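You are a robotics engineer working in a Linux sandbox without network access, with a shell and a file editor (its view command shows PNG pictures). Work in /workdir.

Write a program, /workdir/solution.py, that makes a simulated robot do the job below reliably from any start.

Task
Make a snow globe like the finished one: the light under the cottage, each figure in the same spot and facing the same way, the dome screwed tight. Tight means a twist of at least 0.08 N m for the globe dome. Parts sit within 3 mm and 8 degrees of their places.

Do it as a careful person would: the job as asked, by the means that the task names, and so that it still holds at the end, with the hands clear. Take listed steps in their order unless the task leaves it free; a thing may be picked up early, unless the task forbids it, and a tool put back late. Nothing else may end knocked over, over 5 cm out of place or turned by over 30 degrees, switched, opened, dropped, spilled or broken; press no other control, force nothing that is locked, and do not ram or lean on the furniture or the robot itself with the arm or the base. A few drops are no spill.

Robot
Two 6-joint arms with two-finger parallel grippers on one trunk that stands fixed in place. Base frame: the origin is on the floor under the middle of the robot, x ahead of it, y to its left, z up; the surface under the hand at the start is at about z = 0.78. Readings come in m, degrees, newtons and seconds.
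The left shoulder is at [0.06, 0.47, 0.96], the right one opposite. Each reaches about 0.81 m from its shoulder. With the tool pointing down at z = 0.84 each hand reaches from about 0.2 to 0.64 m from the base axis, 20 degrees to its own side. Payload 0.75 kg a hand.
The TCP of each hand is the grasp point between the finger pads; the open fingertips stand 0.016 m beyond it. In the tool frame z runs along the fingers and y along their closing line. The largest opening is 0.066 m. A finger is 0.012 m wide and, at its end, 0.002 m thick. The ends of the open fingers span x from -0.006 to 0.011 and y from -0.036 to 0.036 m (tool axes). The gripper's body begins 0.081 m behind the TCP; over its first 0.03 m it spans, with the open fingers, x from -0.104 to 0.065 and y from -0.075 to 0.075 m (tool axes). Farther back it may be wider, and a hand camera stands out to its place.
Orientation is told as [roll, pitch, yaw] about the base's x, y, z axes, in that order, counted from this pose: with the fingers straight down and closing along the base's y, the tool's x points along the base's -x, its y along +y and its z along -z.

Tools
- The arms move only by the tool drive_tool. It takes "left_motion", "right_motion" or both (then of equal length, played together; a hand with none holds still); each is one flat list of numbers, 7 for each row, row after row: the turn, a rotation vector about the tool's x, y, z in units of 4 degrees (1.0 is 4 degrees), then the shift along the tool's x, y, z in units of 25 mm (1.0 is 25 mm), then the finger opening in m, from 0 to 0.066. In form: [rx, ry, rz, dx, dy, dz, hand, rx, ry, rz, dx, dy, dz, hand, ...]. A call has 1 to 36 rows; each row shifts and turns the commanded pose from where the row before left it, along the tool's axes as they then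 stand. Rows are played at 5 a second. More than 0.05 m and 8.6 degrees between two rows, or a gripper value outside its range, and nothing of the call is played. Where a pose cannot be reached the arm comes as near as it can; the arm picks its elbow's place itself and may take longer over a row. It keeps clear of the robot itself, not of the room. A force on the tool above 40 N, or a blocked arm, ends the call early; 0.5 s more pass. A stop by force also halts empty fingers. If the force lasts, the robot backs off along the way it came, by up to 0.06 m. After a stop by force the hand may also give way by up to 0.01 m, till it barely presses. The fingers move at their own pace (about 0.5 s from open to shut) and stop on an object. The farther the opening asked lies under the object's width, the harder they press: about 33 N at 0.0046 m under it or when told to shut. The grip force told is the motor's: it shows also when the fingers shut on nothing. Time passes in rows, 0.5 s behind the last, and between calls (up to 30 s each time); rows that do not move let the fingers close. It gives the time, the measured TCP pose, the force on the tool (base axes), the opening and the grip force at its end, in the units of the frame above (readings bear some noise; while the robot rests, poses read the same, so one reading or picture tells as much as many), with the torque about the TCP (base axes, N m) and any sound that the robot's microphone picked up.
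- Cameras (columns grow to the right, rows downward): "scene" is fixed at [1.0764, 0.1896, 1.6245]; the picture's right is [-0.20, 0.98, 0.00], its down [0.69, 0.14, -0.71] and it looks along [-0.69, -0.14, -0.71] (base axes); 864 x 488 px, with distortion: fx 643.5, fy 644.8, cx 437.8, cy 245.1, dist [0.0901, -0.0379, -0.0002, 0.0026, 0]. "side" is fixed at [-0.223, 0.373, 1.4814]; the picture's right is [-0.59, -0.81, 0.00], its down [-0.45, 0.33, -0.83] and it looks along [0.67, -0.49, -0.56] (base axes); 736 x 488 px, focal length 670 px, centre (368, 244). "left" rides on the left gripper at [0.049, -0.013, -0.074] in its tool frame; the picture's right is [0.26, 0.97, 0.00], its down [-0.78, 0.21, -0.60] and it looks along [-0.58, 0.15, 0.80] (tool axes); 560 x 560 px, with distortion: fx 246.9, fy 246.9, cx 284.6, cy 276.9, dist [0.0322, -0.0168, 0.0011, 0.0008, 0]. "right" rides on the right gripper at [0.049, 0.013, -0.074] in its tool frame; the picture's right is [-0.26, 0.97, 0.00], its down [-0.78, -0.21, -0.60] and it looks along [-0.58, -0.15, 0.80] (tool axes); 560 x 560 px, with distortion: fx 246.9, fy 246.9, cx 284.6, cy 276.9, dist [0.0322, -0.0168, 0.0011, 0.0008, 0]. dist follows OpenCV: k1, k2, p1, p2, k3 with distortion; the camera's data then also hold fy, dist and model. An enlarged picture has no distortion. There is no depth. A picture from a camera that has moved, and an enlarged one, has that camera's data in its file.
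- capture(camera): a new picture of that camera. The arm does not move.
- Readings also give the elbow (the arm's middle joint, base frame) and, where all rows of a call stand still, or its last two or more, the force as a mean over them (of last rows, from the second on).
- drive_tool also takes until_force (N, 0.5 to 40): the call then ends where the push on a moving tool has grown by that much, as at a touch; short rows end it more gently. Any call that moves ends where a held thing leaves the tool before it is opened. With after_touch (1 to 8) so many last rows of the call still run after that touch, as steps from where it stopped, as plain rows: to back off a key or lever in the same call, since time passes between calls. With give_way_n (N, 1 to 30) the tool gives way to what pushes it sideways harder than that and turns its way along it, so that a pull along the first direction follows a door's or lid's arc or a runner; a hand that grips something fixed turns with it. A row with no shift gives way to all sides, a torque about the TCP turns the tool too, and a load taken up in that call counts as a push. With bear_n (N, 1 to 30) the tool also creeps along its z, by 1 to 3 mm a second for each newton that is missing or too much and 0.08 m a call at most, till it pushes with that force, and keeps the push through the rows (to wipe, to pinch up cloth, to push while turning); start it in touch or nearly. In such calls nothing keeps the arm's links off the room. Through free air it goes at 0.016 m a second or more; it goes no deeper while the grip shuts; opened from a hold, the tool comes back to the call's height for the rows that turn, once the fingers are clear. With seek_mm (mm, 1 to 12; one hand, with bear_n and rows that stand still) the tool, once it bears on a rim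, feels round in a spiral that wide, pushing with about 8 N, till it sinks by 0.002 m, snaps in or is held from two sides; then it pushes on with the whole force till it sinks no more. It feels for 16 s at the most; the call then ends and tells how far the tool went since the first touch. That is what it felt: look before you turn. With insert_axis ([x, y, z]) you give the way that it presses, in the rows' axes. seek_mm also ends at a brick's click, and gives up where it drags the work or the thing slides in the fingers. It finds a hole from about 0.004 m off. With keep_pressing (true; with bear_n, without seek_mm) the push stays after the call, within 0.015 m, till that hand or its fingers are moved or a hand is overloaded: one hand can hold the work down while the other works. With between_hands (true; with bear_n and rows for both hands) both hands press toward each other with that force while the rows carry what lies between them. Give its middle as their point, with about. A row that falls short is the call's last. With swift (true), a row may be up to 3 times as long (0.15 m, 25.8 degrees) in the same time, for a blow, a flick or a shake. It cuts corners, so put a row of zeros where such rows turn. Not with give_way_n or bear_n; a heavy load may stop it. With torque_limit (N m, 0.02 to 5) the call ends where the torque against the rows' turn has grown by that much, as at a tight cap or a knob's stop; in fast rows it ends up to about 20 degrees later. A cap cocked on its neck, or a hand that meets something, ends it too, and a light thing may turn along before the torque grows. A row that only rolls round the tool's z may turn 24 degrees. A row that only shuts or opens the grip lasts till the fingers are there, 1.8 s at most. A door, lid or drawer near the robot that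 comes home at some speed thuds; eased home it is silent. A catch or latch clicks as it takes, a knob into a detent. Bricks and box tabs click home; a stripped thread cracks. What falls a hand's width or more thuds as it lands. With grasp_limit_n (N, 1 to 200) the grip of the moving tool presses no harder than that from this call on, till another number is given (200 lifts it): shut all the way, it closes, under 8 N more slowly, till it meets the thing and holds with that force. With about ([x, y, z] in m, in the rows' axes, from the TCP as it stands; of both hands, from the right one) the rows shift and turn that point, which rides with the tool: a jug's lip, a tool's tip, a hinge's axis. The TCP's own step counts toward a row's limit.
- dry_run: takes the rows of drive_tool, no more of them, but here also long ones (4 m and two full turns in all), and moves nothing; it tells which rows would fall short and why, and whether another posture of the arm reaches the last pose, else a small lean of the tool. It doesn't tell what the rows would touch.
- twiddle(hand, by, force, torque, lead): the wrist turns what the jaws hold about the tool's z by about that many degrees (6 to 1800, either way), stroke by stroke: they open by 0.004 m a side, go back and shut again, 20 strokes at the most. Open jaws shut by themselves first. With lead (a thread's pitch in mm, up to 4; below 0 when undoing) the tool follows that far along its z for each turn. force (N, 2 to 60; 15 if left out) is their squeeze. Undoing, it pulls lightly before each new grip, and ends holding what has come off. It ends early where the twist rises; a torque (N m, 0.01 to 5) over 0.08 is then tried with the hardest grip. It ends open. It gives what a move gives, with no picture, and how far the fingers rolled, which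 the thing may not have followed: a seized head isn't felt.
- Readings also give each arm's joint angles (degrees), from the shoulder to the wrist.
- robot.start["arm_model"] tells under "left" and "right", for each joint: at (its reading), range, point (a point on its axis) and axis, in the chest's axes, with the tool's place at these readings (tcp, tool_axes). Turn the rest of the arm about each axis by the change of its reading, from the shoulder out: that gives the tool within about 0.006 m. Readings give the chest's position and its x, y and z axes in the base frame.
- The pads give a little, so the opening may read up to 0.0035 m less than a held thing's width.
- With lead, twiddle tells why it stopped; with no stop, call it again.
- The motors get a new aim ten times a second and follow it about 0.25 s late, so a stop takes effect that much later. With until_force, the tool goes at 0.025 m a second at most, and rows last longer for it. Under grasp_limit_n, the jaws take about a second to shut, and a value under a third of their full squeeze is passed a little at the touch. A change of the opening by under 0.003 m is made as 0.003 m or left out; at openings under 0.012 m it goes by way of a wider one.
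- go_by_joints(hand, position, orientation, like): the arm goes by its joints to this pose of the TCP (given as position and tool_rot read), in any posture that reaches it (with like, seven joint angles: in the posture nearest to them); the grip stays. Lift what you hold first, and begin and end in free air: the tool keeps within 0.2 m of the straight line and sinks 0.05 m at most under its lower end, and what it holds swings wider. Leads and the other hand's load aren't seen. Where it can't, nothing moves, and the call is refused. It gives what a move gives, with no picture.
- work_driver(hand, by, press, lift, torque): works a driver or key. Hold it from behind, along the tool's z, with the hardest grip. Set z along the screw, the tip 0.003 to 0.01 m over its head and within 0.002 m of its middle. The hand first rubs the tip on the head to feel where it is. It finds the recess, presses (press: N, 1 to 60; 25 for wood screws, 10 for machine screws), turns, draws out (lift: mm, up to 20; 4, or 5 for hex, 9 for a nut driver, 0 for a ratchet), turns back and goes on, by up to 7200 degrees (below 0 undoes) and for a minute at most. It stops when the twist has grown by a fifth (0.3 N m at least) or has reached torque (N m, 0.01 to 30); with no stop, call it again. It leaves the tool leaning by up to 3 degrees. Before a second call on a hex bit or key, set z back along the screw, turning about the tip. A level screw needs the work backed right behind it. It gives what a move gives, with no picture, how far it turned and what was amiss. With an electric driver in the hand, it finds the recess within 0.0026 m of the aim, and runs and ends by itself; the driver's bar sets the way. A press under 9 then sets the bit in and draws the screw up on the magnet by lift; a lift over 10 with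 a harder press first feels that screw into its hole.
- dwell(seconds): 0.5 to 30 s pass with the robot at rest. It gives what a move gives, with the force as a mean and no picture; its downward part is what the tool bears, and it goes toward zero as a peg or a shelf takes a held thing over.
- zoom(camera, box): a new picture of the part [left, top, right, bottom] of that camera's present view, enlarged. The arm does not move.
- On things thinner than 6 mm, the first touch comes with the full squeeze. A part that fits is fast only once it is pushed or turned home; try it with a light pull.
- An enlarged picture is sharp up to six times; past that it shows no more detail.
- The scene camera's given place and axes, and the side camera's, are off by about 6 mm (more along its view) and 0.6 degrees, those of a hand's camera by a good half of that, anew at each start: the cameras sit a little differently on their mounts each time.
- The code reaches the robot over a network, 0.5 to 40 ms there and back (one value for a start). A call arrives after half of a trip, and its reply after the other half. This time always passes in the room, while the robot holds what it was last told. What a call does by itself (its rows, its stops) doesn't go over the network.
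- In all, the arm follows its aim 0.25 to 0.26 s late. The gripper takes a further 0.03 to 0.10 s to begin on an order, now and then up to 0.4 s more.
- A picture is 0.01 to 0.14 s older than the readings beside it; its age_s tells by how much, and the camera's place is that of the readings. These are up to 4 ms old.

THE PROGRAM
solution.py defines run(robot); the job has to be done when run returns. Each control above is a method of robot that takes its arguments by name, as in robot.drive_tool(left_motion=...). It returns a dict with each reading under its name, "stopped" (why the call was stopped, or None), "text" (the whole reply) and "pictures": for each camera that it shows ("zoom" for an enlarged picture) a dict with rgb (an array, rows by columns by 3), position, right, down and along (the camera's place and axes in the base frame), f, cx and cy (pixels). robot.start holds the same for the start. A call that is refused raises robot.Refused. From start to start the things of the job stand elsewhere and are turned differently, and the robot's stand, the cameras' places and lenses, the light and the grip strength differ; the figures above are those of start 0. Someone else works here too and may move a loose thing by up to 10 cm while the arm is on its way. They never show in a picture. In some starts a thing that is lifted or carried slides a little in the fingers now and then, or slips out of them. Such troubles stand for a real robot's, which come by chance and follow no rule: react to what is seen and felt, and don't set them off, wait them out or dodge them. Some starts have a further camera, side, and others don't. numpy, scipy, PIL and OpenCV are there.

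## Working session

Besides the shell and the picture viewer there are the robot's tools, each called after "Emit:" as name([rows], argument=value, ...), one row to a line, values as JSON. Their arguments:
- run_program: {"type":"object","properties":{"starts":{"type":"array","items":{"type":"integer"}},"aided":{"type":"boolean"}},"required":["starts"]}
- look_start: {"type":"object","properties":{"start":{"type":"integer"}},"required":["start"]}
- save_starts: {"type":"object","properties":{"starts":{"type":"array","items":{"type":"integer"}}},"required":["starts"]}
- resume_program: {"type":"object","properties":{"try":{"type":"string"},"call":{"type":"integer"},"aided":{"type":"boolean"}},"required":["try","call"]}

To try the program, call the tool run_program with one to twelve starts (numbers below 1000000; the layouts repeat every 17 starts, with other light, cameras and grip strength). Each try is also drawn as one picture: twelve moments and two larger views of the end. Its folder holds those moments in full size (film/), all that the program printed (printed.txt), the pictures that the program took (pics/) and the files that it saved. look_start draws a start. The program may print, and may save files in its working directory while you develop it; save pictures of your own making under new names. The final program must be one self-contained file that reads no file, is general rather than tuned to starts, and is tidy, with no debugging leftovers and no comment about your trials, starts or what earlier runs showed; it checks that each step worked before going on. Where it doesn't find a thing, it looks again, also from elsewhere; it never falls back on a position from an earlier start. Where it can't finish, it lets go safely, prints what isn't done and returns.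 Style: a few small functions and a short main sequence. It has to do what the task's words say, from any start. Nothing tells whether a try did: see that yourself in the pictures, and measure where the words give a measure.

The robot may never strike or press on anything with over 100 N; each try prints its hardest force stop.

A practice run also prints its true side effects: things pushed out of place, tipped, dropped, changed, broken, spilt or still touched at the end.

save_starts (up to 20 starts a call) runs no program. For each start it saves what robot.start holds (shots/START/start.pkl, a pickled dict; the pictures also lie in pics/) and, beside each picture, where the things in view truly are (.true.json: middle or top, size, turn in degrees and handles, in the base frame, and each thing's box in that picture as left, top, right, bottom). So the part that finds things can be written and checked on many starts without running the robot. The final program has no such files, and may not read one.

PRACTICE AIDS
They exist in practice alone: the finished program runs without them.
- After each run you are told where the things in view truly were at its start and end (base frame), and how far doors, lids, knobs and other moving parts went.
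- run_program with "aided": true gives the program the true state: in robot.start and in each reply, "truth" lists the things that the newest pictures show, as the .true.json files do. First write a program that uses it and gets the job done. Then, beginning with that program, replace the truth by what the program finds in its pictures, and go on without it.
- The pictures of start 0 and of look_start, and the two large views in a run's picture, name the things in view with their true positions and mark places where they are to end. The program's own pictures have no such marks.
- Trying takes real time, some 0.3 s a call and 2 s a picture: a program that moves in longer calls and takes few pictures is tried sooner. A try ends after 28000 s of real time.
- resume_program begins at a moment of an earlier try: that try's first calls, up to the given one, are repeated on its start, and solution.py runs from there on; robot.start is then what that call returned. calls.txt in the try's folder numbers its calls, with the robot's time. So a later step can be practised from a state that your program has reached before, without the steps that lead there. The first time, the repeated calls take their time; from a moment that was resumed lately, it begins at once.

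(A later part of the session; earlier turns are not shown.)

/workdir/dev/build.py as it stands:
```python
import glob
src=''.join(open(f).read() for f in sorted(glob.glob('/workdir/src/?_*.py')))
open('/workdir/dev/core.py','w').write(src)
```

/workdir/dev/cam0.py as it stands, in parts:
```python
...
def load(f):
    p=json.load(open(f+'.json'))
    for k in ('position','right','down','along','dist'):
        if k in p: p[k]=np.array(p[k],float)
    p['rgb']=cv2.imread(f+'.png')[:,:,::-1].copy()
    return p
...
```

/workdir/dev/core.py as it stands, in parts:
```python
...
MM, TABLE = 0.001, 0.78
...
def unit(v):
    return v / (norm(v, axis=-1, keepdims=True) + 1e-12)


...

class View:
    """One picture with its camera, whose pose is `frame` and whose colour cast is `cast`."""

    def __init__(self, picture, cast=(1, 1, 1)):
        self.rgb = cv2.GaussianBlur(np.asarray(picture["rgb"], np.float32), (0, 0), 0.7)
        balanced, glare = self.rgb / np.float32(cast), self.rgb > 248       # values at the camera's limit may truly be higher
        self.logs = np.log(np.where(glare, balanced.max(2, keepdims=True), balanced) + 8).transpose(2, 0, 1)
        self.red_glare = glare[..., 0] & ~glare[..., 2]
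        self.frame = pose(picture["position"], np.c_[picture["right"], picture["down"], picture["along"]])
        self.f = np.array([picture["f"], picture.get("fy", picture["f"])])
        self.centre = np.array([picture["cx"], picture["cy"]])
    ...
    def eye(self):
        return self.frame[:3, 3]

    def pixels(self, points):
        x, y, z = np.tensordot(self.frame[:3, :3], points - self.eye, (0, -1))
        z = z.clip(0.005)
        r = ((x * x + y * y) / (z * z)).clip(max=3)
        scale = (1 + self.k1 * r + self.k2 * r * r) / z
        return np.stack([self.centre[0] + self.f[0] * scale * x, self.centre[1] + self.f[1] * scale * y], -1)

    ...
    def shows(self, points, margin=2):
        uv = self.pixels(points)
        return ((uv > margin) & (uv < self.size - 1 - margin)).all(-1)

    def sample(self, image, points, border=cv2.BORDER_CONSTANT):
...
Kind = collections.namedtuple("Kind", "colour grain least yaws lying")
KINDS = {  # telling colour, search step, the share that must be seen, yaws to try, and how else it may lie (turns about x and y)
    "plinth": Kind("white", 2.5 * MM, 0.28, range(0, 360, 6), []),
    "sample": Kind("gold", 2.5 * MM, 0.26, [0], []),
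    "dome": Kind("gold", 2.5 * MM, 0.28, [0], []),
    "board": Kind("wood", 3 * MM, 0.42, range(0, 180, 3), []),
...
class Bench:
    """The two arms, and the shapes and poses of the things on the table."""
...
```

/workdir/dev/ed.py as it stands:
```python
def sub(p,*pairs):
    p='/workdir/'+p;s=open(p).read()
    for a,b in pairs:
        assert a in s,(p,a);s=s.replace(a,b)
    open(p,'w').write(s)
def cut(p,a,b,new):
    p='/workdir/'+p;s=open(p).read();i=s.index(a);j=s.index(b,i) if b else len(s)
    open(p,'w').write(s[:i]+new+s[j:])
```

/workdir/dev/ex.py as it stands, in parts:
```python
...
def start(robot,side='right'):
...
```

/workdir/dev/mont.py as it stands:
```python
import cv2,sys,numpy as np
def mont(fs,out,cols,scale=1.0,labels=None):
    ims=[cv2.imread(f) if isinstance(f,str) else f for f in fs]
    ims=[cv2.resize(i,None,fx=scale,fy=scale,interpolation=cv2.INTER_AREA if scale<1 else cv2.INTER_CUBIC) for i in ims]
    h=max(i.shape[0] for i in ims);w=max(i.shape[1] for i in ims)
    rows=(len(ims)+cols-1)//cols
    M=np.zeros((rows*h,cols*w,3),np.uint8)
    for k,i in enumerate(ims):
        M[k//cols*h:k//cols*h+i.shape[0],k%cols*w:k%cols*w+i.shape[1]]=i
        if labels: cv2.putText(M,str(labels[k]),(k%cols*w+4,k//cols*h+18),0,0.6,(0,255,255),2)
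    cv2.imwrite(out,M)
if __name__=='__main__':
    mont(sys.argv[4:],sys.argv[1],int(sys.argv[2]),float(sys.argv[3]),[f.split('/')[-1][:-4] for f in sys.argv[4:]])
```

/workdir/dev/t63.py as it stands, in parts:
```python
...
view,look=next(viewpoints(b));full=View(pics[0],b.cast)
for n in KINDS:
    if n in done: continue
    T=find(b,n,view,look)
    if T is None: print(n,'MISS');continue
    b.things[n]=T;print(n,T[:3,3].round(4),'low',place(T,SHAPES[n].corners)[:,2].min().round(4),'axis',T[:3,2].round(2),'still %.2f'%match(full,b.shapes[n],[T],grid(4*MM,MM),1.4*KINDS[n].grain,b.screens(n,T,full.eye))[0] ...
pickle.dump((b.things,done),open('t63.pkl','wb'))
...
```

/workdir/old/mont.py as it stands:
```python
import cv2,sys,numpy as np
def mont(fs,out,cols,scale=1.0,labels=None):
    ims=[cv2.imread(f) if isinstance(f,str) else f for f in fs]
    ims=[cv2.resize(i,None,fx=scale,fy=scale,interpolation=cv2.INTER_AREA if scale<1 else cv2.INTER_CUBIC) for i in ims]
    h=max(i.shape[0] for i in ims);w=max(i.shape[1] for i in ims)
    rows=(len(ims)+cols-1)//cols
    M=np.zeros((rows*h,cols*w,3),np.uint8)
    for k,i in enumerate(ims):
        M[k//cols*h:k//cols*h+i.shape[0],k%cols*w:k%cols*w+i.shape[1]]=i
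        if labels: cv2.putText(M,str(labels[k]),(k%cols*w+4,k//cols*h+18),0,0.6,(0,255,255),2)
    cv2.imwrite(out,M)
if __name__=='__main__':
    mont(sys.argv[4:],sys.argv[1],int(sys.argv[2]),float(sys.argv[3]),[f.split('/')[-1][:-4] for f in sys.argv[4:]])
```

Emit:
save_starts(starts=[3000,3001,3002,3003,3004,3005,3006,3007,3008,3009,3010,3011,3012,3013,3014,3015,3016,3017,3018,3019])

```text
shots/3000: start.pkl, pics/000_scene.true.json, pics/000_right.true.json, pics/000_left.true.json, pics/000_side.true.json
shots/3001: start.pkl, pics/000_scene.true.json, pics/000_right.true.json, pics/000_left.true.json, pics/000_side.true.json
shots/3002: start.pkl, pics/000_scene.true.json, pics/000_right.true.json, pics/000_left.true.json, pics/000_side.true.json
shots/3003: start.pkl, pics/000_scene.true.json, pics/000_right.true.json, pics/000_left.true.json, pics/000_side.true.json
shots/3004: start.pkl, pics/000_scene.true.json, pics/000_right.true.json, pics/000_left.true.json, pics/000_side.true.json
shots/3005: start.pkl, pics/000_scene.true.json, pics/000_right.true.json, pics/000_left.true.json, pics/000_side.true.json
shots/3006: start.pkl, pics/000_scene.true.json, pics/000_right.true.json, pics/000_left.true.json, pics/000_side.true.json
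shots/3007: start.pkl, pics/000_scene.true.json, pics/000_right.true.json, pics/000_left.true.json, pics/000_side.true.json
shots/3008: start.pkl, pics/000_scene.true.json, pics/000_right.true.json, pics/000_left.true.json, pics/000_side.true.json
shots/3009: start.pkl, pics/000_scene.true.json, pics/000_right.true.json, pics/000_left.true.json, pics/000_side.true.json
shots/3010: start.pkl, pics/000_scene.true.json, pics/000_right.true.json, pics/000_left.true.json, pics/000_side.true.json
shots/3011: start.pkl, pics/000_scene.true.json, pics/000_right.true.json, pics/000_left.true.json, pics/000_side.true.json
shots/3012: start.pkl, pics/000_scene.true.json, pics/000_right.true.json, pics/000_left.true.json, pics/000_side.true.json
shots/3013: start.pkl, pics/000_scene.true.json, pics/000_right.true.json, pics/000_left.true.json, pics/000_side.true.json
shots/3014: start.pkl, pics/000_scene.true.json, pics/000_right.true.json, pics/000_left.true.json, pics/000_side.true.json
shots/3015: start.pkl, pics/000_scene.true.json, pics/000_right.true.json, pics/000_left.true.json, pics/000_side.true.json
shots/3016: start.pkl, pics/000_scene.true.json, pics/000_right.true.json, pics/000_left.true.json, pics/000_side.true.json
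shots/3017: start.pkl, pics/000_scene.true.json, pics/000_right.true.json, pics/000_left.true.json, pics/000_side.true.json
shots/3018: start.pkl, pics/000_scene.true.json, pics/000_right.true.json, pics/000_left.true.json, pics/000_side.true.json
shots/3019: start.pkl, pics/000_scene.true.json, pics/000_right.true.json, pics/000_left.true.json, pics/000_side.true.json
```

Emit:
save_starts(starts=[3020,3021,3022,3023,3024,3025,3026,3027,3028,3029,3030,3031,3032,3033,3034,3035,3036,3037,3038,3039])

```text
shots/3020: start.pkl, pics/000_scene.true.json, pics/000_right.true.json, pics/000_left.true.json, pics/000_side.true.json
shots/3021: start.pkl, pics/000_scene.true.json, pics/000_right.true.json, pics/000_left.true.json, pics/000_side.true.json
shots/3022: start.pkl, pics/000_scene.true.json, pics/000_right.true.json, pics/000_left.true.json, pics/000_side.true.json
shots/3023: start.pkl, pics/000_scene.true.json, pics/000_right.true.json, pics/000_left.true.json, pics/000_side.true.json
shots/3024: start.pkl, pics/000_scene.true.json, pics/000_right.true.json, pics/000_left.true.json, pics/000_side.true.json
shots/3025: start.pkl, pics/000_scene.true.json, pics/000_right.true.json, pics/000_left.true.json, pics/000_side.true.json
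shots/3026: start.pkl, pics/000_scene.true.json, pics/000_right.true.json, pics/000_left.true.json, pics/000_side.true.json
shots/3027: start.pkl, pics/000_scene.true.json, pics/000_right.true.json, pics/000_left.true.json, pics/000_side.true.json
shots/3028: start.pkl, pics/000_scene.true.json, pics/000_right.true.json, pics/000_left.true.json, pics/000_side.true.json
shots/3029: start.pkl, pics/000_scene.true.json, pics/000_right.true.json, pics/000_left.true.json, pics/000_side.true.json
shots/3030: start.pkl, pics/000_scene.true.json, pics/000_right.true.json, pics/000_left.true.json, pics/000_side.true.json
shots/3031: start.pkl, pics/000_scene.true.json, pics/000_right.true.json, pics/000_left.true.json, pics/000_side.true.json
shots/3032: start.pkl, pics/000_scene.true.json, pics/000_right.true.json, pics/000_left.true.json, pics/000_side.true.json
shots/3033: start.pkl, pics/000_scene.true.json, pics/000_right.true.json, pics/000_left.true.json, pics/000_side.true.json
shots/3034: start.pkl, pics/000_scene.true.json, pics/000_right.true.json, pics/000_left.true.json, pics/000_side.true.json
shots/3035: start.pkl, pics/000_scene.true.json, pics/000_right.true.json, pics/000_left.true.json, pics/000_side.true.json
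shots/3036: start.pkl, pics/000_scene.true.json, pics/000_right.true.json, pics/000_left.true.json, pics/000_side.true.json
shots/3037: start.pkl, pics/000_scene.true.json, pics/000_right.true.json, pics/000_left.true.json, pics/000_side.true.json
shots/3038: start.pkl, pics/000_scene.true.json, pics/000_right.true.json, pics/000_left.true.json, pics/000_side.true.json
shots/3039: start.pkl, pics/000_scene.true.json, pics/000_right.true.json, pics/000_left.true.json, pics/000_side.true.json
```

Emit:
save_starts(starts=[3040,3041,3042,3043,3044,3045,3046,3047,3048,3049,3050,3051,3052,3053,3054,3055,3056,3057,3058,3059])

```text
shots/3040: start.pkl, pics/000_scene.true.json, pics/000_right.true.json, pics/000_left.true.json, pics/000_side.true.json
shots/3041: start.pkl, pics/000_scene.true.json, pics/000_right.true.json, pics/000_left.true.json, pics/000_side.true.json
shots/3042: start.pkl, pics/000_scene.true.json, pics/000_right.true.json, pics/000_left.true.json, pics/000_side.true.json
shots/3043: start.pkl, pics/000_scene.true.json, pics/000_right.true.json, pics/000_left.true.json, pics/000_side.true.json
shots/3044: start.pkl, pics/000_scene.true.json, pics/000_right.true.json, pics/000_left.true.json, pics/000_side.true.json
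shots/3045: start.pkl, pics/000_scene.true.json, pics/000_right.true.json, pics/000_left.true.json, pics/000_side.true.json
shots/3046: start.pkl, pics/000_scene.true.json, pics/000_right.true.json, pics/000_left.true.json, pics/000_side.true.json
shots/3047: start.pkl, pics/000_scene.true.json, pics/000_right.true.json, pics/000_left.true.json, pics/000_side.true.json
shots/3048: start.pkl, pics/000_scene.true.json, pics/000_right.true.json, pics/000_left.true.json, pics/000_side.true.json
shots/3049: start.pkl, pics/000_scene.true.json, pics/000_right.true.json, pics/000_left.true.json, pics/000_side.true.json
shots/3050: start.pkl, pics/000_scene.true.json, pics/000_right.true.json, pics/000_left.true.json, pics/000_side.true.json
shots/3051: start.pkl, pics/000_scene.true.json, pics/000_right.true.json, pics/000_left.true.json, pics/000_side.true.json
shots/3052: start.pkl, pics/000_scene.true.json, pics/000_right.true.json, pics/000_left.true.json, pics/000_side.true.json
shots/3053: start.pkl, pics/000_scene.true.json, pics/000_right.true.json, pics/000_left.true.json, pics/000_side.true.json
shots/3054: start.pkl, pics/000_scene.true.json, pics/000_right.true.json, pics/000_left.true.json, pics/000_side.true.json
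shots/3055: start.pkl, pics/000_scene.true.json, pics/000_right.true.json, pics/000_left.true.json, pics/000_side.true.json
shots/3056: start.pkl, pics/000_scene.true.json, pics/000_right.true.json, pics/000_left.true.json, pics/000_side.true.json
shots/3057: start.pkl, pics/000_scene.true.json, pics/000_right.true.json, pics/000_left.true.json, pics/000_side.true.json
shots/3058: start.pkl, pics/000_scene.true.json, pics/000_right.true.json, pics/000_left.true.json, pics/000_side.true.json
shots/3059: start.pkl, pics/000_scene.true.json, pics/000_right.true.json, pics/000_left.true.json, pics/000_side.true.json
```

Emit:
save_starts(starts=[3060,3061,3062,3063,3064,3065,3066,3067,3068,3069,3070,3071,3072,3073,3074,3075,3076,3077,3078,3079])

```text
shots/3060: start.pkl, pics/000_scene.true.json, pics/000_right.true.json, pics/000_left.true.json, pics/000_side.true.json
shots/3061: start.pkl, pics/000_scene.true.json, pics/000_right.true.json, pics/000_left.true.json, pics/000_side.true.json
shots/3062: start.pkl, pics/000_scene.true.json, pics/000_right.true.json, pics/000_left.true.json, pics/000_side.true.json
shots/3063: start.pkl, pics/000_scene.true.json, pics/000_right.true.json, pics/000_left.true.json, pics/000_side.true.json
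shots/3064: start.pkl, pics/000_scene.true.json, pics/000_right.true.json, pics/000_left.true.json, pics/000_side.true.json
shots/3065: start.pkl, pics/000_scene.true.json, pics/000_right.true.json, pics/000_left.true.json, pics/000_side.true.json
shots/3066: start.pkl, pics/000_scene.true.json, pics/000_right.true.json, pics/000_left.true.json, pics/000_side.true.json
shots/3067: start.pkl, pics/000_scene.true.json, pics/000_right.true.json, pics/000_left.true.json, pics/000_side.true.json
shots/3068: start.pkl, pics/000_scene.true.json, pics/000_right.true.json, pics/000_left.true.json, pics/000_side.true.json
shots/3069: start.pkl, pics/000_scene.true.json, pics/000_right.true.json, pics/000_left.true.json, pics/000_side.true.json
shots/3070: start.pkl, pics/000_scene.true.json, pics/000_right.true.json, pics/000_left.true.json, pics/000_side.true.json
shots/3071: start.pkl, pics/000_scene.true.json, pics/000_right.true.json, pics/000_left.true.json, pics/000_side.true.json
shots/3072: start.pkl, pics/000_scene.true.json, pics/000_right.true.json, pics/000_left.true.json, pics/000_side.true.json
shots/3073: start.pkl, pics/000_scene.true.json, pics/000_right.true.json, pics/000_left.true.json, pics/000_side.true.json
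shots/3074: start.pkl, pics/000_scene.true.json, pics/000_right.true.json, pics/000_left.true.json, pics/000_side.true.json
shots/3075: start.pkl, pics/000_scene.true.json, pics/000_right.true.json, pics/000_left.true.json, pics/000_side.true.json
shots/3076: start.pkl, pics/000_scene.true.json, pics/000_right.true.json, pics/000_left.true.json, pics/000_side.true.json
shots/3077: start.pkl, pics/000_scene.true.json, pics/000_right.true.json, pics/000_left.true.json, pics/000_side.true.json
shots/3078: start.pkl, pics/000_scene.true.json, pics/000_right.true.json, pics/000_left.true.json, pics/000_side.true.json
shots/3079: start.pkl, pics/000_scene.true.json, pics/000_right.true.json, pics/000_left.true.json, pics/000_side.true.json
```

```bash
cd /workdir/dev && python3 t64.py
```

```text
152 starts
nL      [   0.   4023.35 5928.   7398.75 8134.  ] min at 331 max at 19
nR      [ 4754.    6187.75  8027.5  10008.65 10326.  ] min at 19 max at 2004
n       [ 8038.  10949.3 13904.  16351.9 17214. ] min at 3045 max at 3043
sceneR  [-0.05 -0.03  0.01  0.04  0.09] min at 110 max at 3036
sceneB  [-0.05 -0.03 -0.01  0.02  0.03] min at 3036 max at 330
leftR   [-0.11 -0.01  0.01  0.04  0.09] min at 311 max at 3016
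leftB   [-0.05 -0.04 -0.01  0.02  0.05] min at 3016 max at 311
rightR  [-0.07 -0.02  0.01  0.05  0.07] min at 49 max at 3012
rightB  [-0.1  -0.05 -0.02  0.02  0.05] min at 8 max at 3026
fkerr   [0. 0. 0. 0. 0.] min at 9 max at 113
slack   [-20.94  -1.58  24.75  34.88  38.79] min at 3011 max at 3069
rowdeg  [2.7  2.7  2.7  3.76 5.47] min at 3075 max at 3011
rowmm   [36.43 37.89 39.33 40.24 40.38] min at 3045 max at 2008
z       [0.98 1.   1.   1.07 1.08] min at 331 max at 3019
gap     [0.07 0.07 0.07 0.07 0.07] min at 3 max at 11
cover   [0.75 0.85 0.92 0.99 1.  ] min at 3025 max at 331
mmpx    [1.47 1.53 1.63 2.14 2.66] min at 3079 max at 331
ex      [-0.68 -0.26  0.93  1.1   1.22] min at 3056 max at 104
ey      [-0.1  -0.01  0.34  0.58  0.94] min at 104 max at 331
ez      [1.39 1.4  1.57 1.76 1.96] min at 3027 max at 3073
```

```bash
cd /workdir/dev && cmp core.py ../solution.py && cp core.py sol_089.py && python3 - <<'E'
import numpy as np,pickle
from core import *
np.set_printoptions(precision=2,suppress=True,linewidth=200)
o=np.load('t64.npy')
print('slack',o[np.argsort(o[:,11])[:6]][:,[0,11]].tolist())
print('mmpx',o[np.argsort(-o[:,17])[:8]][:,[0,17,18,19,20]])
for s in o[np.argsort(o[:,11])[:4],0]:
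    class R: start=pickle.load(open(f'../shots/{int(s)}/start.pkl','rb'))
    print(s,[a.read.round() for a in Bench(R()).arms])
E
```

```text
slack [[3011.0, -20.94211580415293], [104.0, -12.1083059643753], [3076.0, -10.336821339964137], [16.0, -7.692424045627746], [50.0, -4.867772017609568], [3008.0, -4.20593405368836]]
mmpx [[ 331.      2.66    1.21    0.94    1.89]
 [2005.      2.27   -0.28    0.49    1.95]
 [3073.      2.2     1.07    0.33    1.96]
 [3013.      2.19    1.08    0.55    1.85]
 [ 117.      2.18    1.04    0.34    1.96]
 [3039.      2.18    1.11    0.26    1.95]
 [3049.      2.17    1.      0.52    1.89]
 [3058.      2.16    1.1     0.65    1.73]]
3011.0 [array([-65., -29.,   5.,   0., 115., -65.]), array([ 10., -85.,  80.,  -0.,  96.,  10.])]
104.0 [array([-58., -30.,  14.,   0., 107., -57.]), array([ 23., -77.,  74.,  -0.,  93.,  23.])]
3076.0 [array([-31., -84.,  73.,   0., 102., -31.]), array([ 64., -36.,  16.,   0., 111.,  64.])]
16.0 [array([-38., -82.,  70.,   0., 103., -38.]), array([ 64., -38.,  18.,   0., 110.,  64.])]
```

Emit:
run_program(starts=[331,3011,3036,3056])

```text
start 331: the program ran to its end; ended at 1069 s after 655 calls; force stops 0; side effects: none; picture: runs/094_start331/film.png
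truly, at the start (base frame, m): globe plinth middle [0.491, -0.079, 0.798], turned -86.0 degrees; button light middle [0.364, 0.091, 0.792], turned -138.0 degrees; toy cottage middle [0.511, 0.065, 0.816], turned 50.0 degrees; tall fir middle [0.615, 0.081, 0.818], turned 163.0 degrees; small fir middle [0.435, -0.216, 0.807], turned -156.0 degrees; toy deer middle [0.421, 0.117, 0.81], turned -91.0 degrees; toy lantern middle [0.492, 0.172, 0.819], turned -91.0 degrees; globe dome middle [0.528, -0.245, 0.85], turned 177.0 degrees; greeting card middle [0.68, 0.68, 0.78], turned -84.0 degrees; patterned paper sheet middle [0.7, 0.855, 0.78], its own corners [[0.64, 0.924, 0.78], [0.631, 0.795, 0.78], [0.76, 0.786, 0.78], [0.769, 0.915, 0.78]], 100% lying open; figure board middle [0.456, 0.118, 0.788], turned -91.0 degrees; finished snow globe middle [0.45, -0.431, 0.863], turned -71.0 degrees; foam tape roll middle [0.699, 0.51, 0.785], turned -90.0 degrees; soft dusting brush middle [0.624, -0.36, 0.785], turned -87.0 degrees
truly, at the end (base frame, m): globe plinth middle [0.49, -0.094, 0.798], turned -92.0 degrees; button light middle [0.512, -0.094, 0.817], turned -171.0 degrees; toy cottage middle [0.512, -0.094, 0.832], turned -91.0 degrees; tall fir middle [0.5, -0.058, 0.844], turned 144.0 degrees; small fir middle [0.498, -0.13, 0.833], turned -107.0 degrees; toy deer middle [0.463, -0.08, 0.83], turned -91.0 degrees; toy lantern middle [0.46, -0.115, 0.839], turned -111.0 degrees; globe dome middle [0.49, -0.094, 0.876], turned -47.0 degrees; finished snow globe middle [0.45, -0.431, 0.863], turned -71.0 degrees; soft dusting brush middle [0.624, -0.36, 0.785], turned -87.0 degrees
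Trying again: the light is not where it was
The snow globe is finished.

start 3011: the program ran to its end; ended at 763 s after 426 calls; force stops 0; side effects: none; picture: runs/094_start3011/film.png
truly, at the start (base frame, m): globe plinth middle [0.489, -0.247, 0.798], turned -113.0 degrees; button light middle [0.468, 0.052, 0.792], turned -103.0 degrees; toy cottage middle [0.355, 0.048, 0.8], turned 28.0 degrees; tall fir middle [0.364, -0.167, 0.818], turned -7.0 degrees; small fir middle [0.39, -0.402, 0.807], turned 33.0 degrees; toy deer middle [0.415, -0.051, 0.81], turned -90.0 degrees; toy lantern middle [0.485, 0.005, 0.819], turned -90.0 degrees; globe dome middle [0.511, -0.416, 0.85], turned -90.0 degrees; figure board middle [0.45, -0.05, 0.788], turned -90.0 degrees; finished snow globe middle [0.454, -0.564, 0.863], turned -91.0 degrees; soft dusting brush middle [0.624, -0.51, 0.785], turned -87.0 degrees; flat paintbrush middle [0.659, -0.5, 0.785], turned -82.0 degrees
truly, at the end (base frame, m): globe plinth middle [0.488, -0.246, 0.798], turned -116.0 degrees; button light middle [0.508, -0.256, 0.817], turned -94.0 degrees; toy cottage middle [0.508, -0.256, 0.832], turned -116.0 degrees; tall fir middle [0.511, -0.217, 0.844], turned -116.0 degrees; small fir middle [0.48, -0.282, 0.833], turned 65.0 degrees; toy deer middle [0.469, -0.222, 0.83], turned -117.0 degrees; toy lantern middle [0.452, -0.253, 0.839], turned -125.0 degrees; globe dome middle [0.488, -0.246, 0.876], turned 42.0 degrees; finished snow globe middle [0.454, -0.564, 0.863], turned -91.0 degrees; soft dusting brush middle [0.624, -0.51, 0.785], turned -87.0 degrees; flat paintbrush middle [0.659, -0.5, 0.785], turned -82.0 degrees
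The snow globe is finished.

start 3036: the program ran to its end; ended at 787 s after 437 calls; force stops 0; side effects: none; picture: runs/094_start3036/film.png
truly, at the start (base frame, m): globe plinth middle [0.322, -0.198, 0.798], turned 2.0 degrees; button light middle [0.397, 0.151, 0.792], turned 161.0 degrees; toy cottage middle [0.264, 0.118, 0.8], turned -162.0 degrees; tall fir middle [0.467, -0.021, 0.818], turned 5.0 degrees; small fir middle [0.34, -0.09, 0.807], turned 153.0 degrees; toy deer middle [0.326, 0.028, 0.81], turned -83.0 degrees; toy lantern middle [0.388, 0.092, 0.819], turned -83.0 degrees; globe dome middle [0.352, -0.388, 0.85], turned -72.0 degrees; figure board middle [0.36, 0.033, 0.788], turned -83.0 degrees; clear wrapper middle [0.587, -0.078, 0.785], its own corners [[0.553, -0.074, 0.78], [0.561, -0.098, 0.78], [0.62, -0.075, 0.78], [0.615, -0.061, 0.781]], 72% lying open; paste spatula middle [0.676, -0.156, 0.787], turned -147.0 degrees; small sorting dish middle [0.625, -0.34, 0.793], turned -90.0 degrees; fine paintbrush middle [0.65, -0.1, 0.783], turned 23.0 degrees; soft dusting brush middle [0.524, -0.46, 0.785], turned -87.0 degrees; flat paintbrush middle [0.559, -0.45, 0.785], turned -82.0 degrees; finished snow globe middle [0.366, -0.555, 0.863], turned -97.0 degrees
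truly, at the end (base frame, m): globe plinth middle [0.323, -0.198, 0.798], turned 1.0 degrees; button light middle [0.322, -0.176, 0.817], turned -158.0 degrees; toy cottage middle [0.322, -0.176, 0.832], turned 1.0 degrees; tall fir middle [0.287, -0.191, 0.844], turned -18.0 degrees; small fir middle [0.358, -0.189, 0.833], turned -120.0 degrees; toy deer middle [0.31, -0.226, 0.83], turned 1.0 degrees; toy lantern middle [0.345, -0.227, 0.839], turned 2.0 degrees; globe dome middle [0.323, -0.198, 0.876], turned -82.0 degrees; finished snow globe middle [0.366, -0.555, 0.863], turned -97.0 degrees; soft dusting brush middle [0.524, -0.46, 0.785], turned -87.0 degrees; flat paintbrush middle [0.559, -0.45, 0.785], turned -82.0 degrees; greeting card middle [0.58, 0.58, 0.78], turned -84.0 degrees; paper hat cutout middle [0.576, 0.328, 0.781], turned 101.0 degrees; sponge middle [0.67, -0.57, 0.796]
Trying again: the cottage faces the other way
The snow globe is finished.

start 3056: the program ran to its end; ended at 928 s after 720 calls; force stops 0; side effects: none; picture: runs/094_start3056/film.png
truly, at the start (base frame, m): globe plinth middle [0.426, -0.14, 0.798], turned -96.0 degrees; button light middle [0.461, 0.07, 0.792], turned 81.0 degrees; toy cottage middle [0.327, 0.154, 0.816], turned -50.0 degrees; tall fir middle [0.297, -0.098, 0.818], turned 131.0 degrees; small fir middle [0.5, 0.086, 0.807], turned -79.0 degrees; toy deer middle [0.3, 0.071, 0.81], turned -91.0 degrees; toy lantern middle [0.372, 0.125, 0.819], turned -91.0 degrees; globe dome middle [0.352, -0.317, 0.85], turned 123.0 degrees; figure board middle [0.335, 0.071, 0.788], turned -91.0 degrees; clear wrapper middle [0.587, -0.028, 0.785], its own corners [[0.553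, -0.024, 0.78], [0.561, -0.049, 0.78], [0.62, -0.025, 0.78], [0.615, -0.011, 0.781]], 72% lying open; paste spatula middle [0.676, -0.106, 0.787], turned -147.0 degrees; fox card middle [0.579, 0.277, 0.781], turned -48.0 degrees; fine paintbrush middle [0.65, -0.05, 0.783], turned 23.0 degrees; small sorting dish middle [0.625, -0.29, 0.793], turned -90.0 degrees; frosted paper sprig middle [0.604, 0.301, 0.78], turned 45.0 degrees; paper hat cutout middle [0.576, 0.378, 0.781], turned 101.0 degrees
truly, at the end (base frame, m): globe plinth middle [0.426, -0.14, 0.798], turned -96.0 degrees; button light middle [0.461, 0.07, 0.792], turned 81.0 degrees; toy cottage middle [0.327, 0.154, 0.816], turned -50.0 degrees; tall fir middle [0.297, -0.098, 0.818], turned 131.0 degrees; small fir middle [0.5, 0.086, 0.807], turned -79.0 degrees; toy deer middle [0.3, 0.071, 0.81], turned -91.0 degrees; toy lantern middle [0.372, 0.125, 0.819], turned -91.0 degrees; globe dome middle [0.352, -0.317, 0.85], turned 123.0 degrees; finished snow globe middle [0.367, -0.493, 0.863], turned -85.0 degrees; soft dusting brush middle [0.524, -0.41, 0.785], turned -87.0 degrees; flat paintbrush middle [0.559, -0.4, 0.785], turned -82.0 degrees; foam tape roll middle [0.599, 0.459, 0.785], turned -90.0 degrees; greeting card middle [0.58, 0.63, 0.78], turned -84.0 degrees; paper hat cutout middle [0.576, 0.378, 0.781], turned 101.0 degrees; plywood sledge shape middle [0.611, 0.392, 0.783], turned 70.0 degrees; paper poinsettia middle [0.614, 0.395, 0.78], turned 63.0 degrees
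Trying again: the light cannot be brought to its place by either hand
Trying again: the light cannot be brought to its place by either hand
Trying again: the light cannot be brought to its place by either hand
Trying again: the light cannot be brought to its place by either hand
Trying again: the light cannot be brought to its place by either hand
Trying again: the light cannot be brought to its place by either hand
Trying again: the light cannot be brought to its place by either hand
Trying again: the light cannot be brought to its place by either hand
Trying again: the light or the plinth is nowhere to be seen
Trying again: the light cannot be brought to its place by either hand
Trying again: the light cannot be brought to its place by either hand
Trying again: the light cannot be brought to its place by either hand
Trying again: the light cannot be brought to its place by either hand
Trying again: the light cannot be brought to its place by either hand
Trying again: the light cannot be brought to its place by either hand
Trying again: the light cannot be brought to its place by either hand
Trying again: the light cannot be brought to its place by either hand
Trying again: the light or the plinth is nowhere to be seen
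Trying again: the light cannot be brought to its place by either hand
Trying again: the light cannot be brought to its place by either hand
Trying again: the light cannot be brought to its place by either hand
Trying again: the light cannot be brought to its place by either hand
Trying again: the light cannot be brought to its place by either hand
Not done: light, cottage, deer, small fir, lantern, tall fir, dome, screwing
```

```bash
cd /workdir; d=runs/094_start3056/pics; ls $d | grep png | head -50 | tr '\n' ' '; python3 dev/mont.py dev/m1.png 2 1 $d/000_scene.png $(ls $d/*_scene.png | sed -n 2p) $d/000_side.png; cd dev; python3 - <<'E'
import numpy as np
np.set_printoptions(precision=2,suppress=True,linewidth=200)
o=np.load('t64.npy');print(o[np.argsort(o[:,18])[:16]][:,[0,18,19,20]].round(2).tolist())
E
```

```text
000_left.png 000_right.png 000_scene.png 000_side.png 004_scene.png 005_zoom.png 006_zoom.png 007_zoom.png 008_zoom.png 009_zoom.png 010_zoom.png 011_zoom.png 012_zoom.png 013_zoom.png 014_zoom.png 016_zoom.png 017_zoom.png 018_zoom.png 020_zoom.png 021_zoom.png 022_zoom.png 023_zoom.png 024_zoom.png 025_zoom.png 027_zoom.png 030_zoom.png 032_zoom.png 033_zoom.png 037_zoom.png 039_zoom.png 041_zoom.png 042_zoom.png 044_zoom.png 048_scene.png 049_zoom.png 050_zoom.png 051_zoom.png 052_zoom.png 053_zoom.png 054_zoom.png 055_zoom.png 056_zoom.png 057_zoom.png 058_zoom.png 060_zoom.png 063_zoom.png 065_zoom.png 066_zoom.png 069_scene.png 070_zoom.png [[3056.0, -0.68, 0.04, 1.6], [3075.0, -0.37, 0.29, 1.4], [3007.0, -0.33, 0.18, 1.52], [3068.0, -0.31, 0.12, 1.61], [3050.0, -0.29, 0.22, 1.62], [2005.0, -0.28, 0.49, 1.95], [3022.0, -0.26, 0.16, 1.56], [103.0, -0.26, 0.33, 1.4], [2004.0, -0.26, 0.35, 1.51], [3020.0, -0.26, 0.19, 1.55], [16.0, -0.25, 0.32, 1.56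], [3037.0, -0.25, 0.33, 1.51], [3079.0, -0.24, 0.28, 1.4], [3026.0, -0.23, 0.42, 1.43], [3028.0, -0.23, 0.1, 1.51], [18.0, -0.22, 0.24, 1.53]]
```

View /workdir/dev/m1.png

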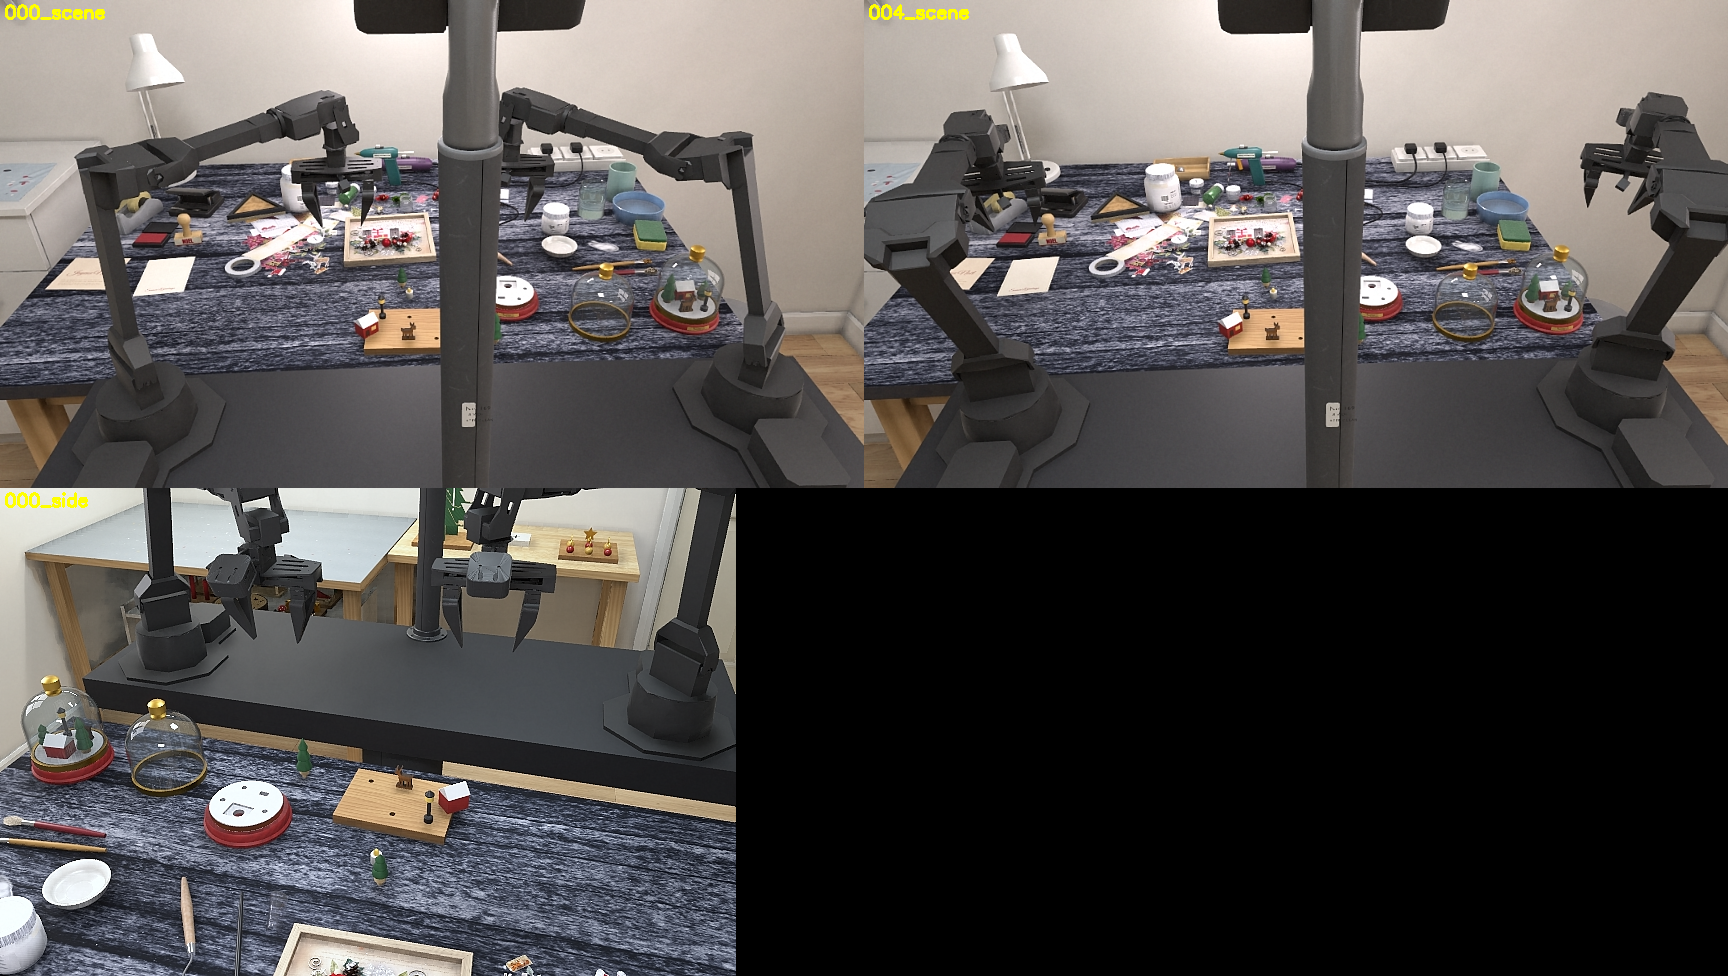

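```bash
cd /workdir/dev && sed -i "s/'axis',T\[:3,2\].round(2)/'axis',T[:3,2].round(2),'yaw %.0f'%heading(T[:,0]),'share %.2f'%max(sh)/; s/^    T=find(b,n,view,look)/    sh.clear();T=find(b,n,view,look)/; s/^for n in KINDS:/sh=[];old=core.examine\ndef spy(b,n,v,*a):\n    r=old(b,n,v,*a)\n    if v is not view: sh.append(r[0])\n    return r\ncore.examine=spy\nfor n in KINDS:/" t63.py && python3 t63.py 094_start3056 3056 4 47 0
```

```text
plinth [ 0.3745 -0.5013  0.7807] low 0.78 axis [-0.    0.01  1.  ] yaw 68 share 0.41 still 0.74
sample MISS
dome [ 0.3555 -0.3243  0.7808] low 0.78 axis [-0.    0.01  1.  ] yaw 3 share 0.71 still 0.55
board [0.332  0.0846 0.7817] low 0.78 axis [0.01 0.02 1.  ] yaw 88 share 0.68 still 0.75
cottage [0.3239 0.1451 0.7962] low 0.796 axis [-0.    0.01  1.  ] yaw -50 share 0.98 still 0.58
tall fir [ 0.3667 -0.4585  0.816 ] low 0.816 axis [-0.    0.01  1.  ] yaw -9 share 0.79 still 0.15
small fir [0.4966 0.0777 0.78  ] low 0.78 axis [-0.01  0.01  1.  ] yaw 10 share 0.86 still 0.52
lantern [0.3566 0.1152 0.796 ] low 0.796 axis [0.   0.01 1.  ] yaw 11 share 0.83 still 0.35
deer [0.2878 0.0629 0.7961] low 0.796 axis [-0.    0.01  1.  ] yaw -91 share 0.80 still 0.74
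light [0.4588 0.0619 0.7801] low 0.78 axis [-0.01  0.01  1.  ] yaw -10 share 0.83 still 0.37
(0, 0) ('right', np.float64(0.016), array([ 0.354, -0.493,  0.806]), np.True_) [17, 11]
(1, 0) ('right', np.float64(0.016), array([ 0.354, -0.493,  0.806]), np.True_) [17, 11]
(-1, 0) ('right', np.float64(0.016), array([ 0.354, -0.493,  0.806]), np.True_) [17, 11]
(0, 1) ('right', np.float64(0.016), array([ 0.354, -0.493,  0.806]), np.True_) [17, 11]
(0, -1) ('right', np.float64(0.016), array([ 0.354, -0.493,  0.806]), np.True_) [17, 11]
```

```bash
cd /workdir && for s in 3075 3007 3068 3050 3022 3020 3028 18 3025; do cp shots/$s/pics/000_scene.png /tmp/s$s.png; done; python3 dev/mont.py dev/m1.png 3 0.7 /tmp/s{3075,3007,3068,3050,3022,3020,3028,18,3025}.png
```

```text
(no output)
```

View /workdir/dev/m1.png

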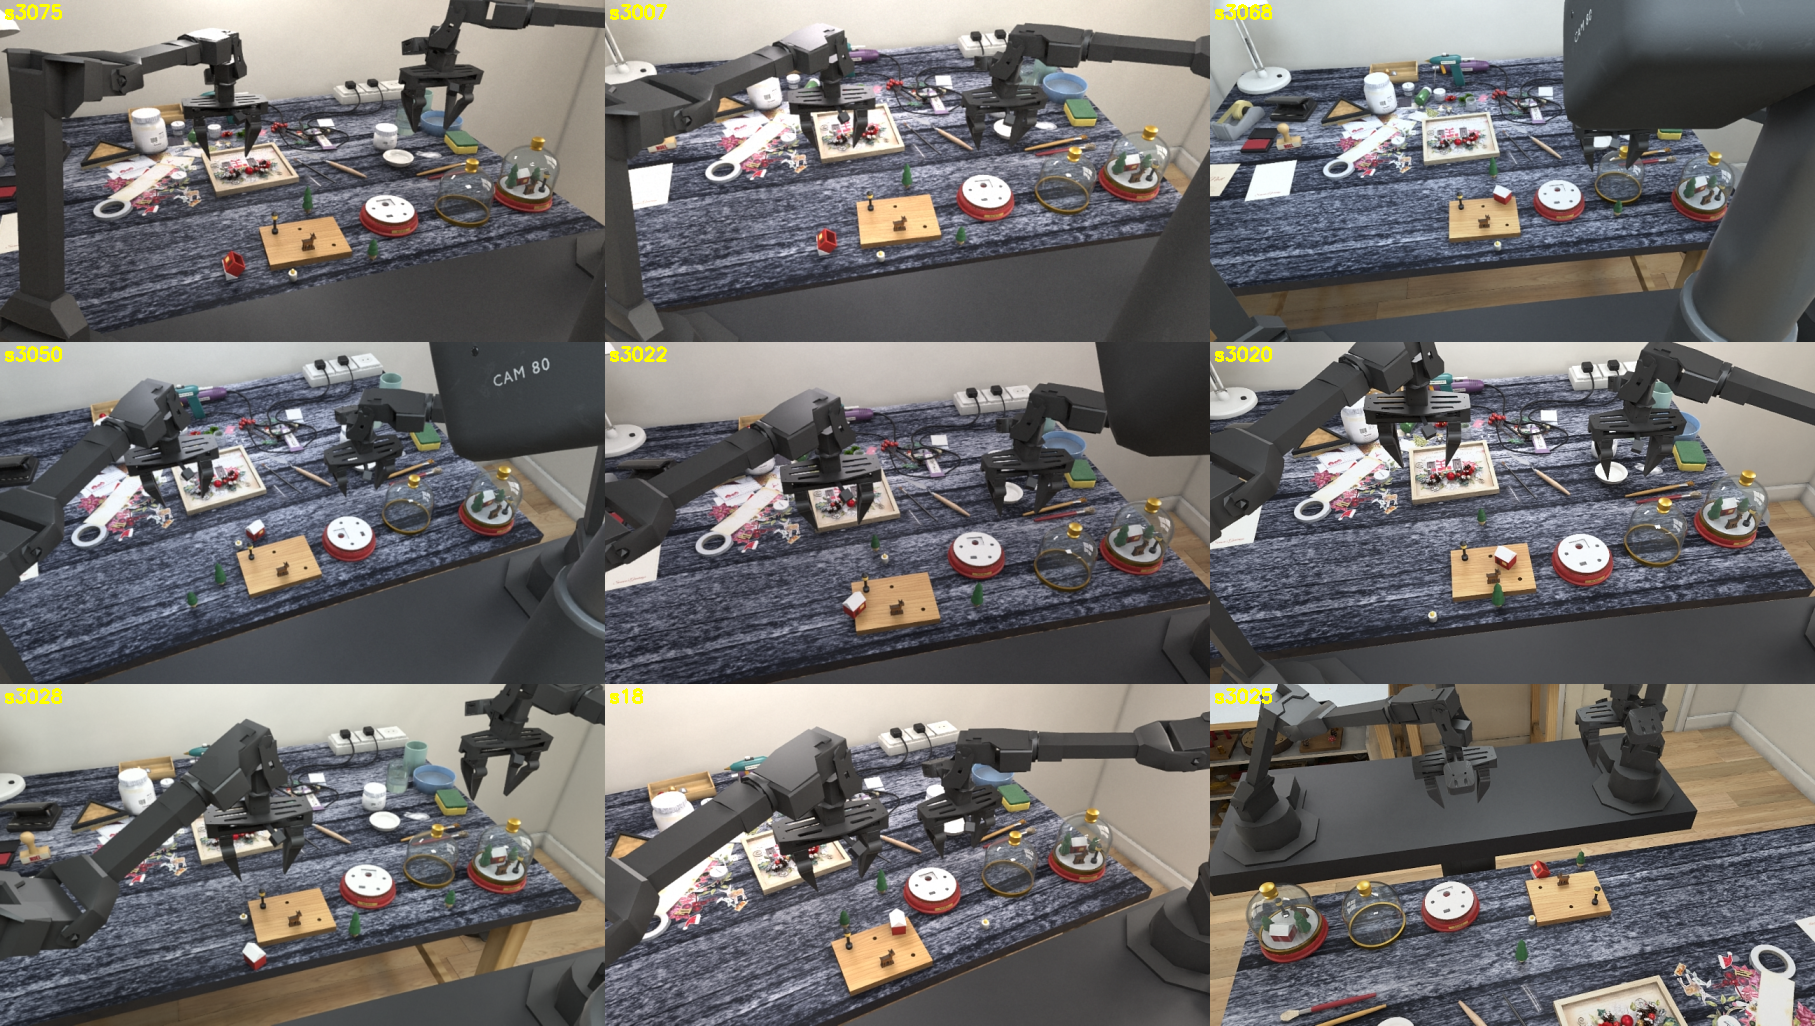

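```bash
cd /workdir/dev && python3 - <<'E'
from dv import *
rows=[]
for s,cam,pts in [(3056,'scene',[(441,300,1),(497,300,-1)]),(3056,'side',[(418,110,1),(440,110,-1)]),(3025,'scene',[]),(331,'scene',[(497,100,1),(513,100,-1)]),(3068,'scene',[(703,400,1)])]:
    v=View(load(f'../shots/{s}/pics/000_{cam}'))
    for u,w,sg in pts:
        g=np.abs(np.diff(v.rgb[w-3:w+4,u-7:u+8].mean((0,2))));u=u-7+g.argmax()+1
        K=np.array([[v.f[0],0,v.centre[0]],[0,v.f[1],v.centre[1]],[0,0,1]])
        d=v.frame[:3,:3]@np.r_[cv2.undistortPoints(np.array([[[u,w]]],float),K,np.array([v.k1,v.k2,0,0.]))[0,0],1]
        z=v.eye[2]+d[2]*(-0.1-v.eye[0])/d[0]
        d=unit(d[:2]);n=np.array([d[1],-d[0]])*sg;rows.append([*n,-1,n@v.eye[:2]]);print(s,cam,u,w,'z %.2f'%z)
rows=np.array(rows);x=np.linalg.lstsq(rows[:,:3],rows[:,3],rcond=None)[0];print(x,(rows[:,:3]@x-rows[:,3]).round(4))
E
```

```text
3056 scene 440 300 z 1.18
3056 scene 496 300 z 1.18
3056 side 413 110 z 0.96
3056 side 440 110 z 0.97
331 scene 497 100 z 1.02
331 scene 515 100 z 1.04
3068 scene 697 400 z 1.28
[-0.19950321 -0.00272045  0.02614772] [-0.0015  0.001  -0.004   0.0087  0.0041 -0.0045 -0.0037]
```

```bash
cd /workdir/dev && cat > /tmp/e.py <<'E'
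from ed import *
import glob
sub('src/b_view.py',('''        uv = self.pixels(points)
        return ((uv > margin) & (uv < self.size - 1 - margin)).all(-1)
''','''        """Which of the points lie in the picture, and not behind the robot's mast."""
        uv, ways, to_mast = self.pixels(points), unit((points - self.eye)[..., :2]), MAST - self.eye[:2]
        hidden = (to_mast[0] > 0) & (abs(ways @ [to_mast[1], -to_mast[0]]) < 0.034)
        return ((uv > margin) & (uv < self.size - 1 - margin)).all(-1) & ~hidden
'''),
('''

class View:''','''
MAST = np.array([-0.2, 0])


class View:'''))
f=[f for f in glob.glob('/workdir/src/*.py') if 'KINDS = {' in open(f).read()][0][9:]
sub(f,('''    "plinth": Kind("white", 2.5 * MM, 0.28, range(0, 360, 6), []),
    "sample": Kind("gold", 2.5 * MM, 0.26, [0], []),
''','''    "sample": Kind("gold", 2.5 * MM, 0.26, [0], []),        # first, so that its parts are not taken for the loose ones
    "plinth": Kind("white", 2.5 * MM, 0.28, range(0, 360, 6), []),
'''))
E
PYTHONPATH=.:$PYTHONPATH python3 /tmp/e.py && python3 build.py && diff sol_089.py core.py; python3 t63.py 094_start3056 3056 4 47 0; nproc; timeout 500 python3 t17.py 2>&1 | cut -d'|' -f1-4 | cut -c1-150
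```

```text
206a207,208
> MAST = np.array([-0.2, 0])
> 
238,239c240,243
<         uv = self.pixels(points)
<         return ((uv > margin) & (uv < self.size - 1 - margin)).all(-1)
---
>         """Which of the points lie in the picture, and not behind the robot's mast."""
>         uv, ways, to_mast = self.pixels(points), unit((points - self.eye)[..., :2]), MAST - self.eye[:2]
>         hidden = (to_mast[0] > 0) & (abs(ways @ [to_mast[1], -to_mast[0]]) < 0.034)
>         return ((uv > margin) & (uv < self.size - 1 - margin)).all(-1) & ~hidden
370a375
>     "sample": Kind("gold", 2.5 * MM, 0.26, [0], []),        # first, so that its parts are not taken for the loose ones
372d376
<     "sample": Kind("gold", 2.5 * MM, 0.26, [0], []),
sample [ 0.374  -0.5012  0.7809] low 0.78 axis [-0.    0.01  1.  ] yaw -4 share 0.54 still 0.65
plinth [ 0.427  -0.1471  0.7806] low 0.78 axis [0.   0.01 1.  ] yaw -96 share 0.46 still 0.71
dome [ 0.3555 -0.3243  0.7808] low 0.78 axis [-0.    0.01  1.  ] yaw 3 share 0.71 still 0.55
board [0.3322 0.038  0.7813] low 0.78 axis [ 0.01 -0.01  1.  ] yaw 90 share 0.60 still 0.90
cottage [0.3435 0.1471 0.7803] low 0.78 axis [0.   0.01 1.  ] yaw -50 share 0.98 still 0.69
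tall fir MISS
small fir [0.4965 0.0777 0.78  ] low 0.78 axis [-0.01  0.01  1.  ] yaw 10 share 0.86 still 0.53
lantern [0.3566 0.1152 0.796 ] low 0.796 axis [0.   0.01 1.  ] yaw 7 share 0.82 still 0.37
deer [0.2878 0.0629 0.7961] low 0.796 axis [-0.    0.01  1.  ] yaw -91 share 0.80 still 0.70
light [0.4588 0.0619 0.7801] low 0.78 axis [-0.01  0.01  1.  ] yaw -10 share 0.83 still 0.38
(0, 0) ('right', np.float64(0.016), array([ 0.449, -0.149,  0.806]), np.True_) [17, 9]
(1, 0) ('right', np.float64(0.016), array([ 0.449, -0.149,  0.806]), np.True_) [17, 9]
(-1, 0) ('right', np.float64(0.016), array([ 0.449, -0.149,  0.806]), np.True_) [17, 10]
(0, 1) ('right', np.float64(0.016), array([ 0.449, -0.149,  0.806]), np.True_) [17, 9]
(0, -1) ('right', np.float64(0.016), array([ 0.449, -0.149,  0.806]), np.True_) [17, 9]
2
102 28s sam 59(60,60) | pli -5,-11 67(70,20) | dom 62(57,57) | boa 83(84,34) 
103 28s sam 28,-16 51(52,14) | pli 25,-6 66(68,19) | dom 71(72,71) | boa 88(87,87) 
104 29s sam 58(58,41) | pli 3,-6 58(51,20) | dom 72(70,70) | boa 93(93,33) 
105 28s sam 58(58,25) | pli -11,6 68(69,18) | dom 64(61,61) | boa 86(85,35) 
106 29s sam 59(58,19) | pli -1,5 62(57,22) | dom 66(67,20) | boa 92(91,37) 
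107 28s sam 59(58,44) | pli -3,-17 67(70,22) | dom 59(56,56) | boa 90(84,23) 
108 31s sam 59(59,59) | pli -7,-2 69(72,16) | dom 67(64,21) | boa 93(92,92) 
110 29s sam 42(42,41) | pli -3,-7 67(68,23) | dom 62(62,61) | boa 81(78,46) 
113 32s sam 63(62,62) | pli 12,-6 70(53,20) | dom 68(67,17) | boa 84(85,31) 
114 33s sam 50(51,51) | pli 14,-12 66(69,19) | dom 68(66,25) | boa 88(88,88) 
116 29s sam 49(49,9) | pli 4,-4 68(71,20) | dom 66(64,64) | boa 85(79,79) 
117 33s sam 62(65,65) | pli 16,-6 69(72,17) | dom 65(68,20) | boa 92(86,38) 
118 40s sam -18,25 51(53,53) | pli -12,16 67(72,17) | dom 63(63,22) | boa 78(76,28) 
```

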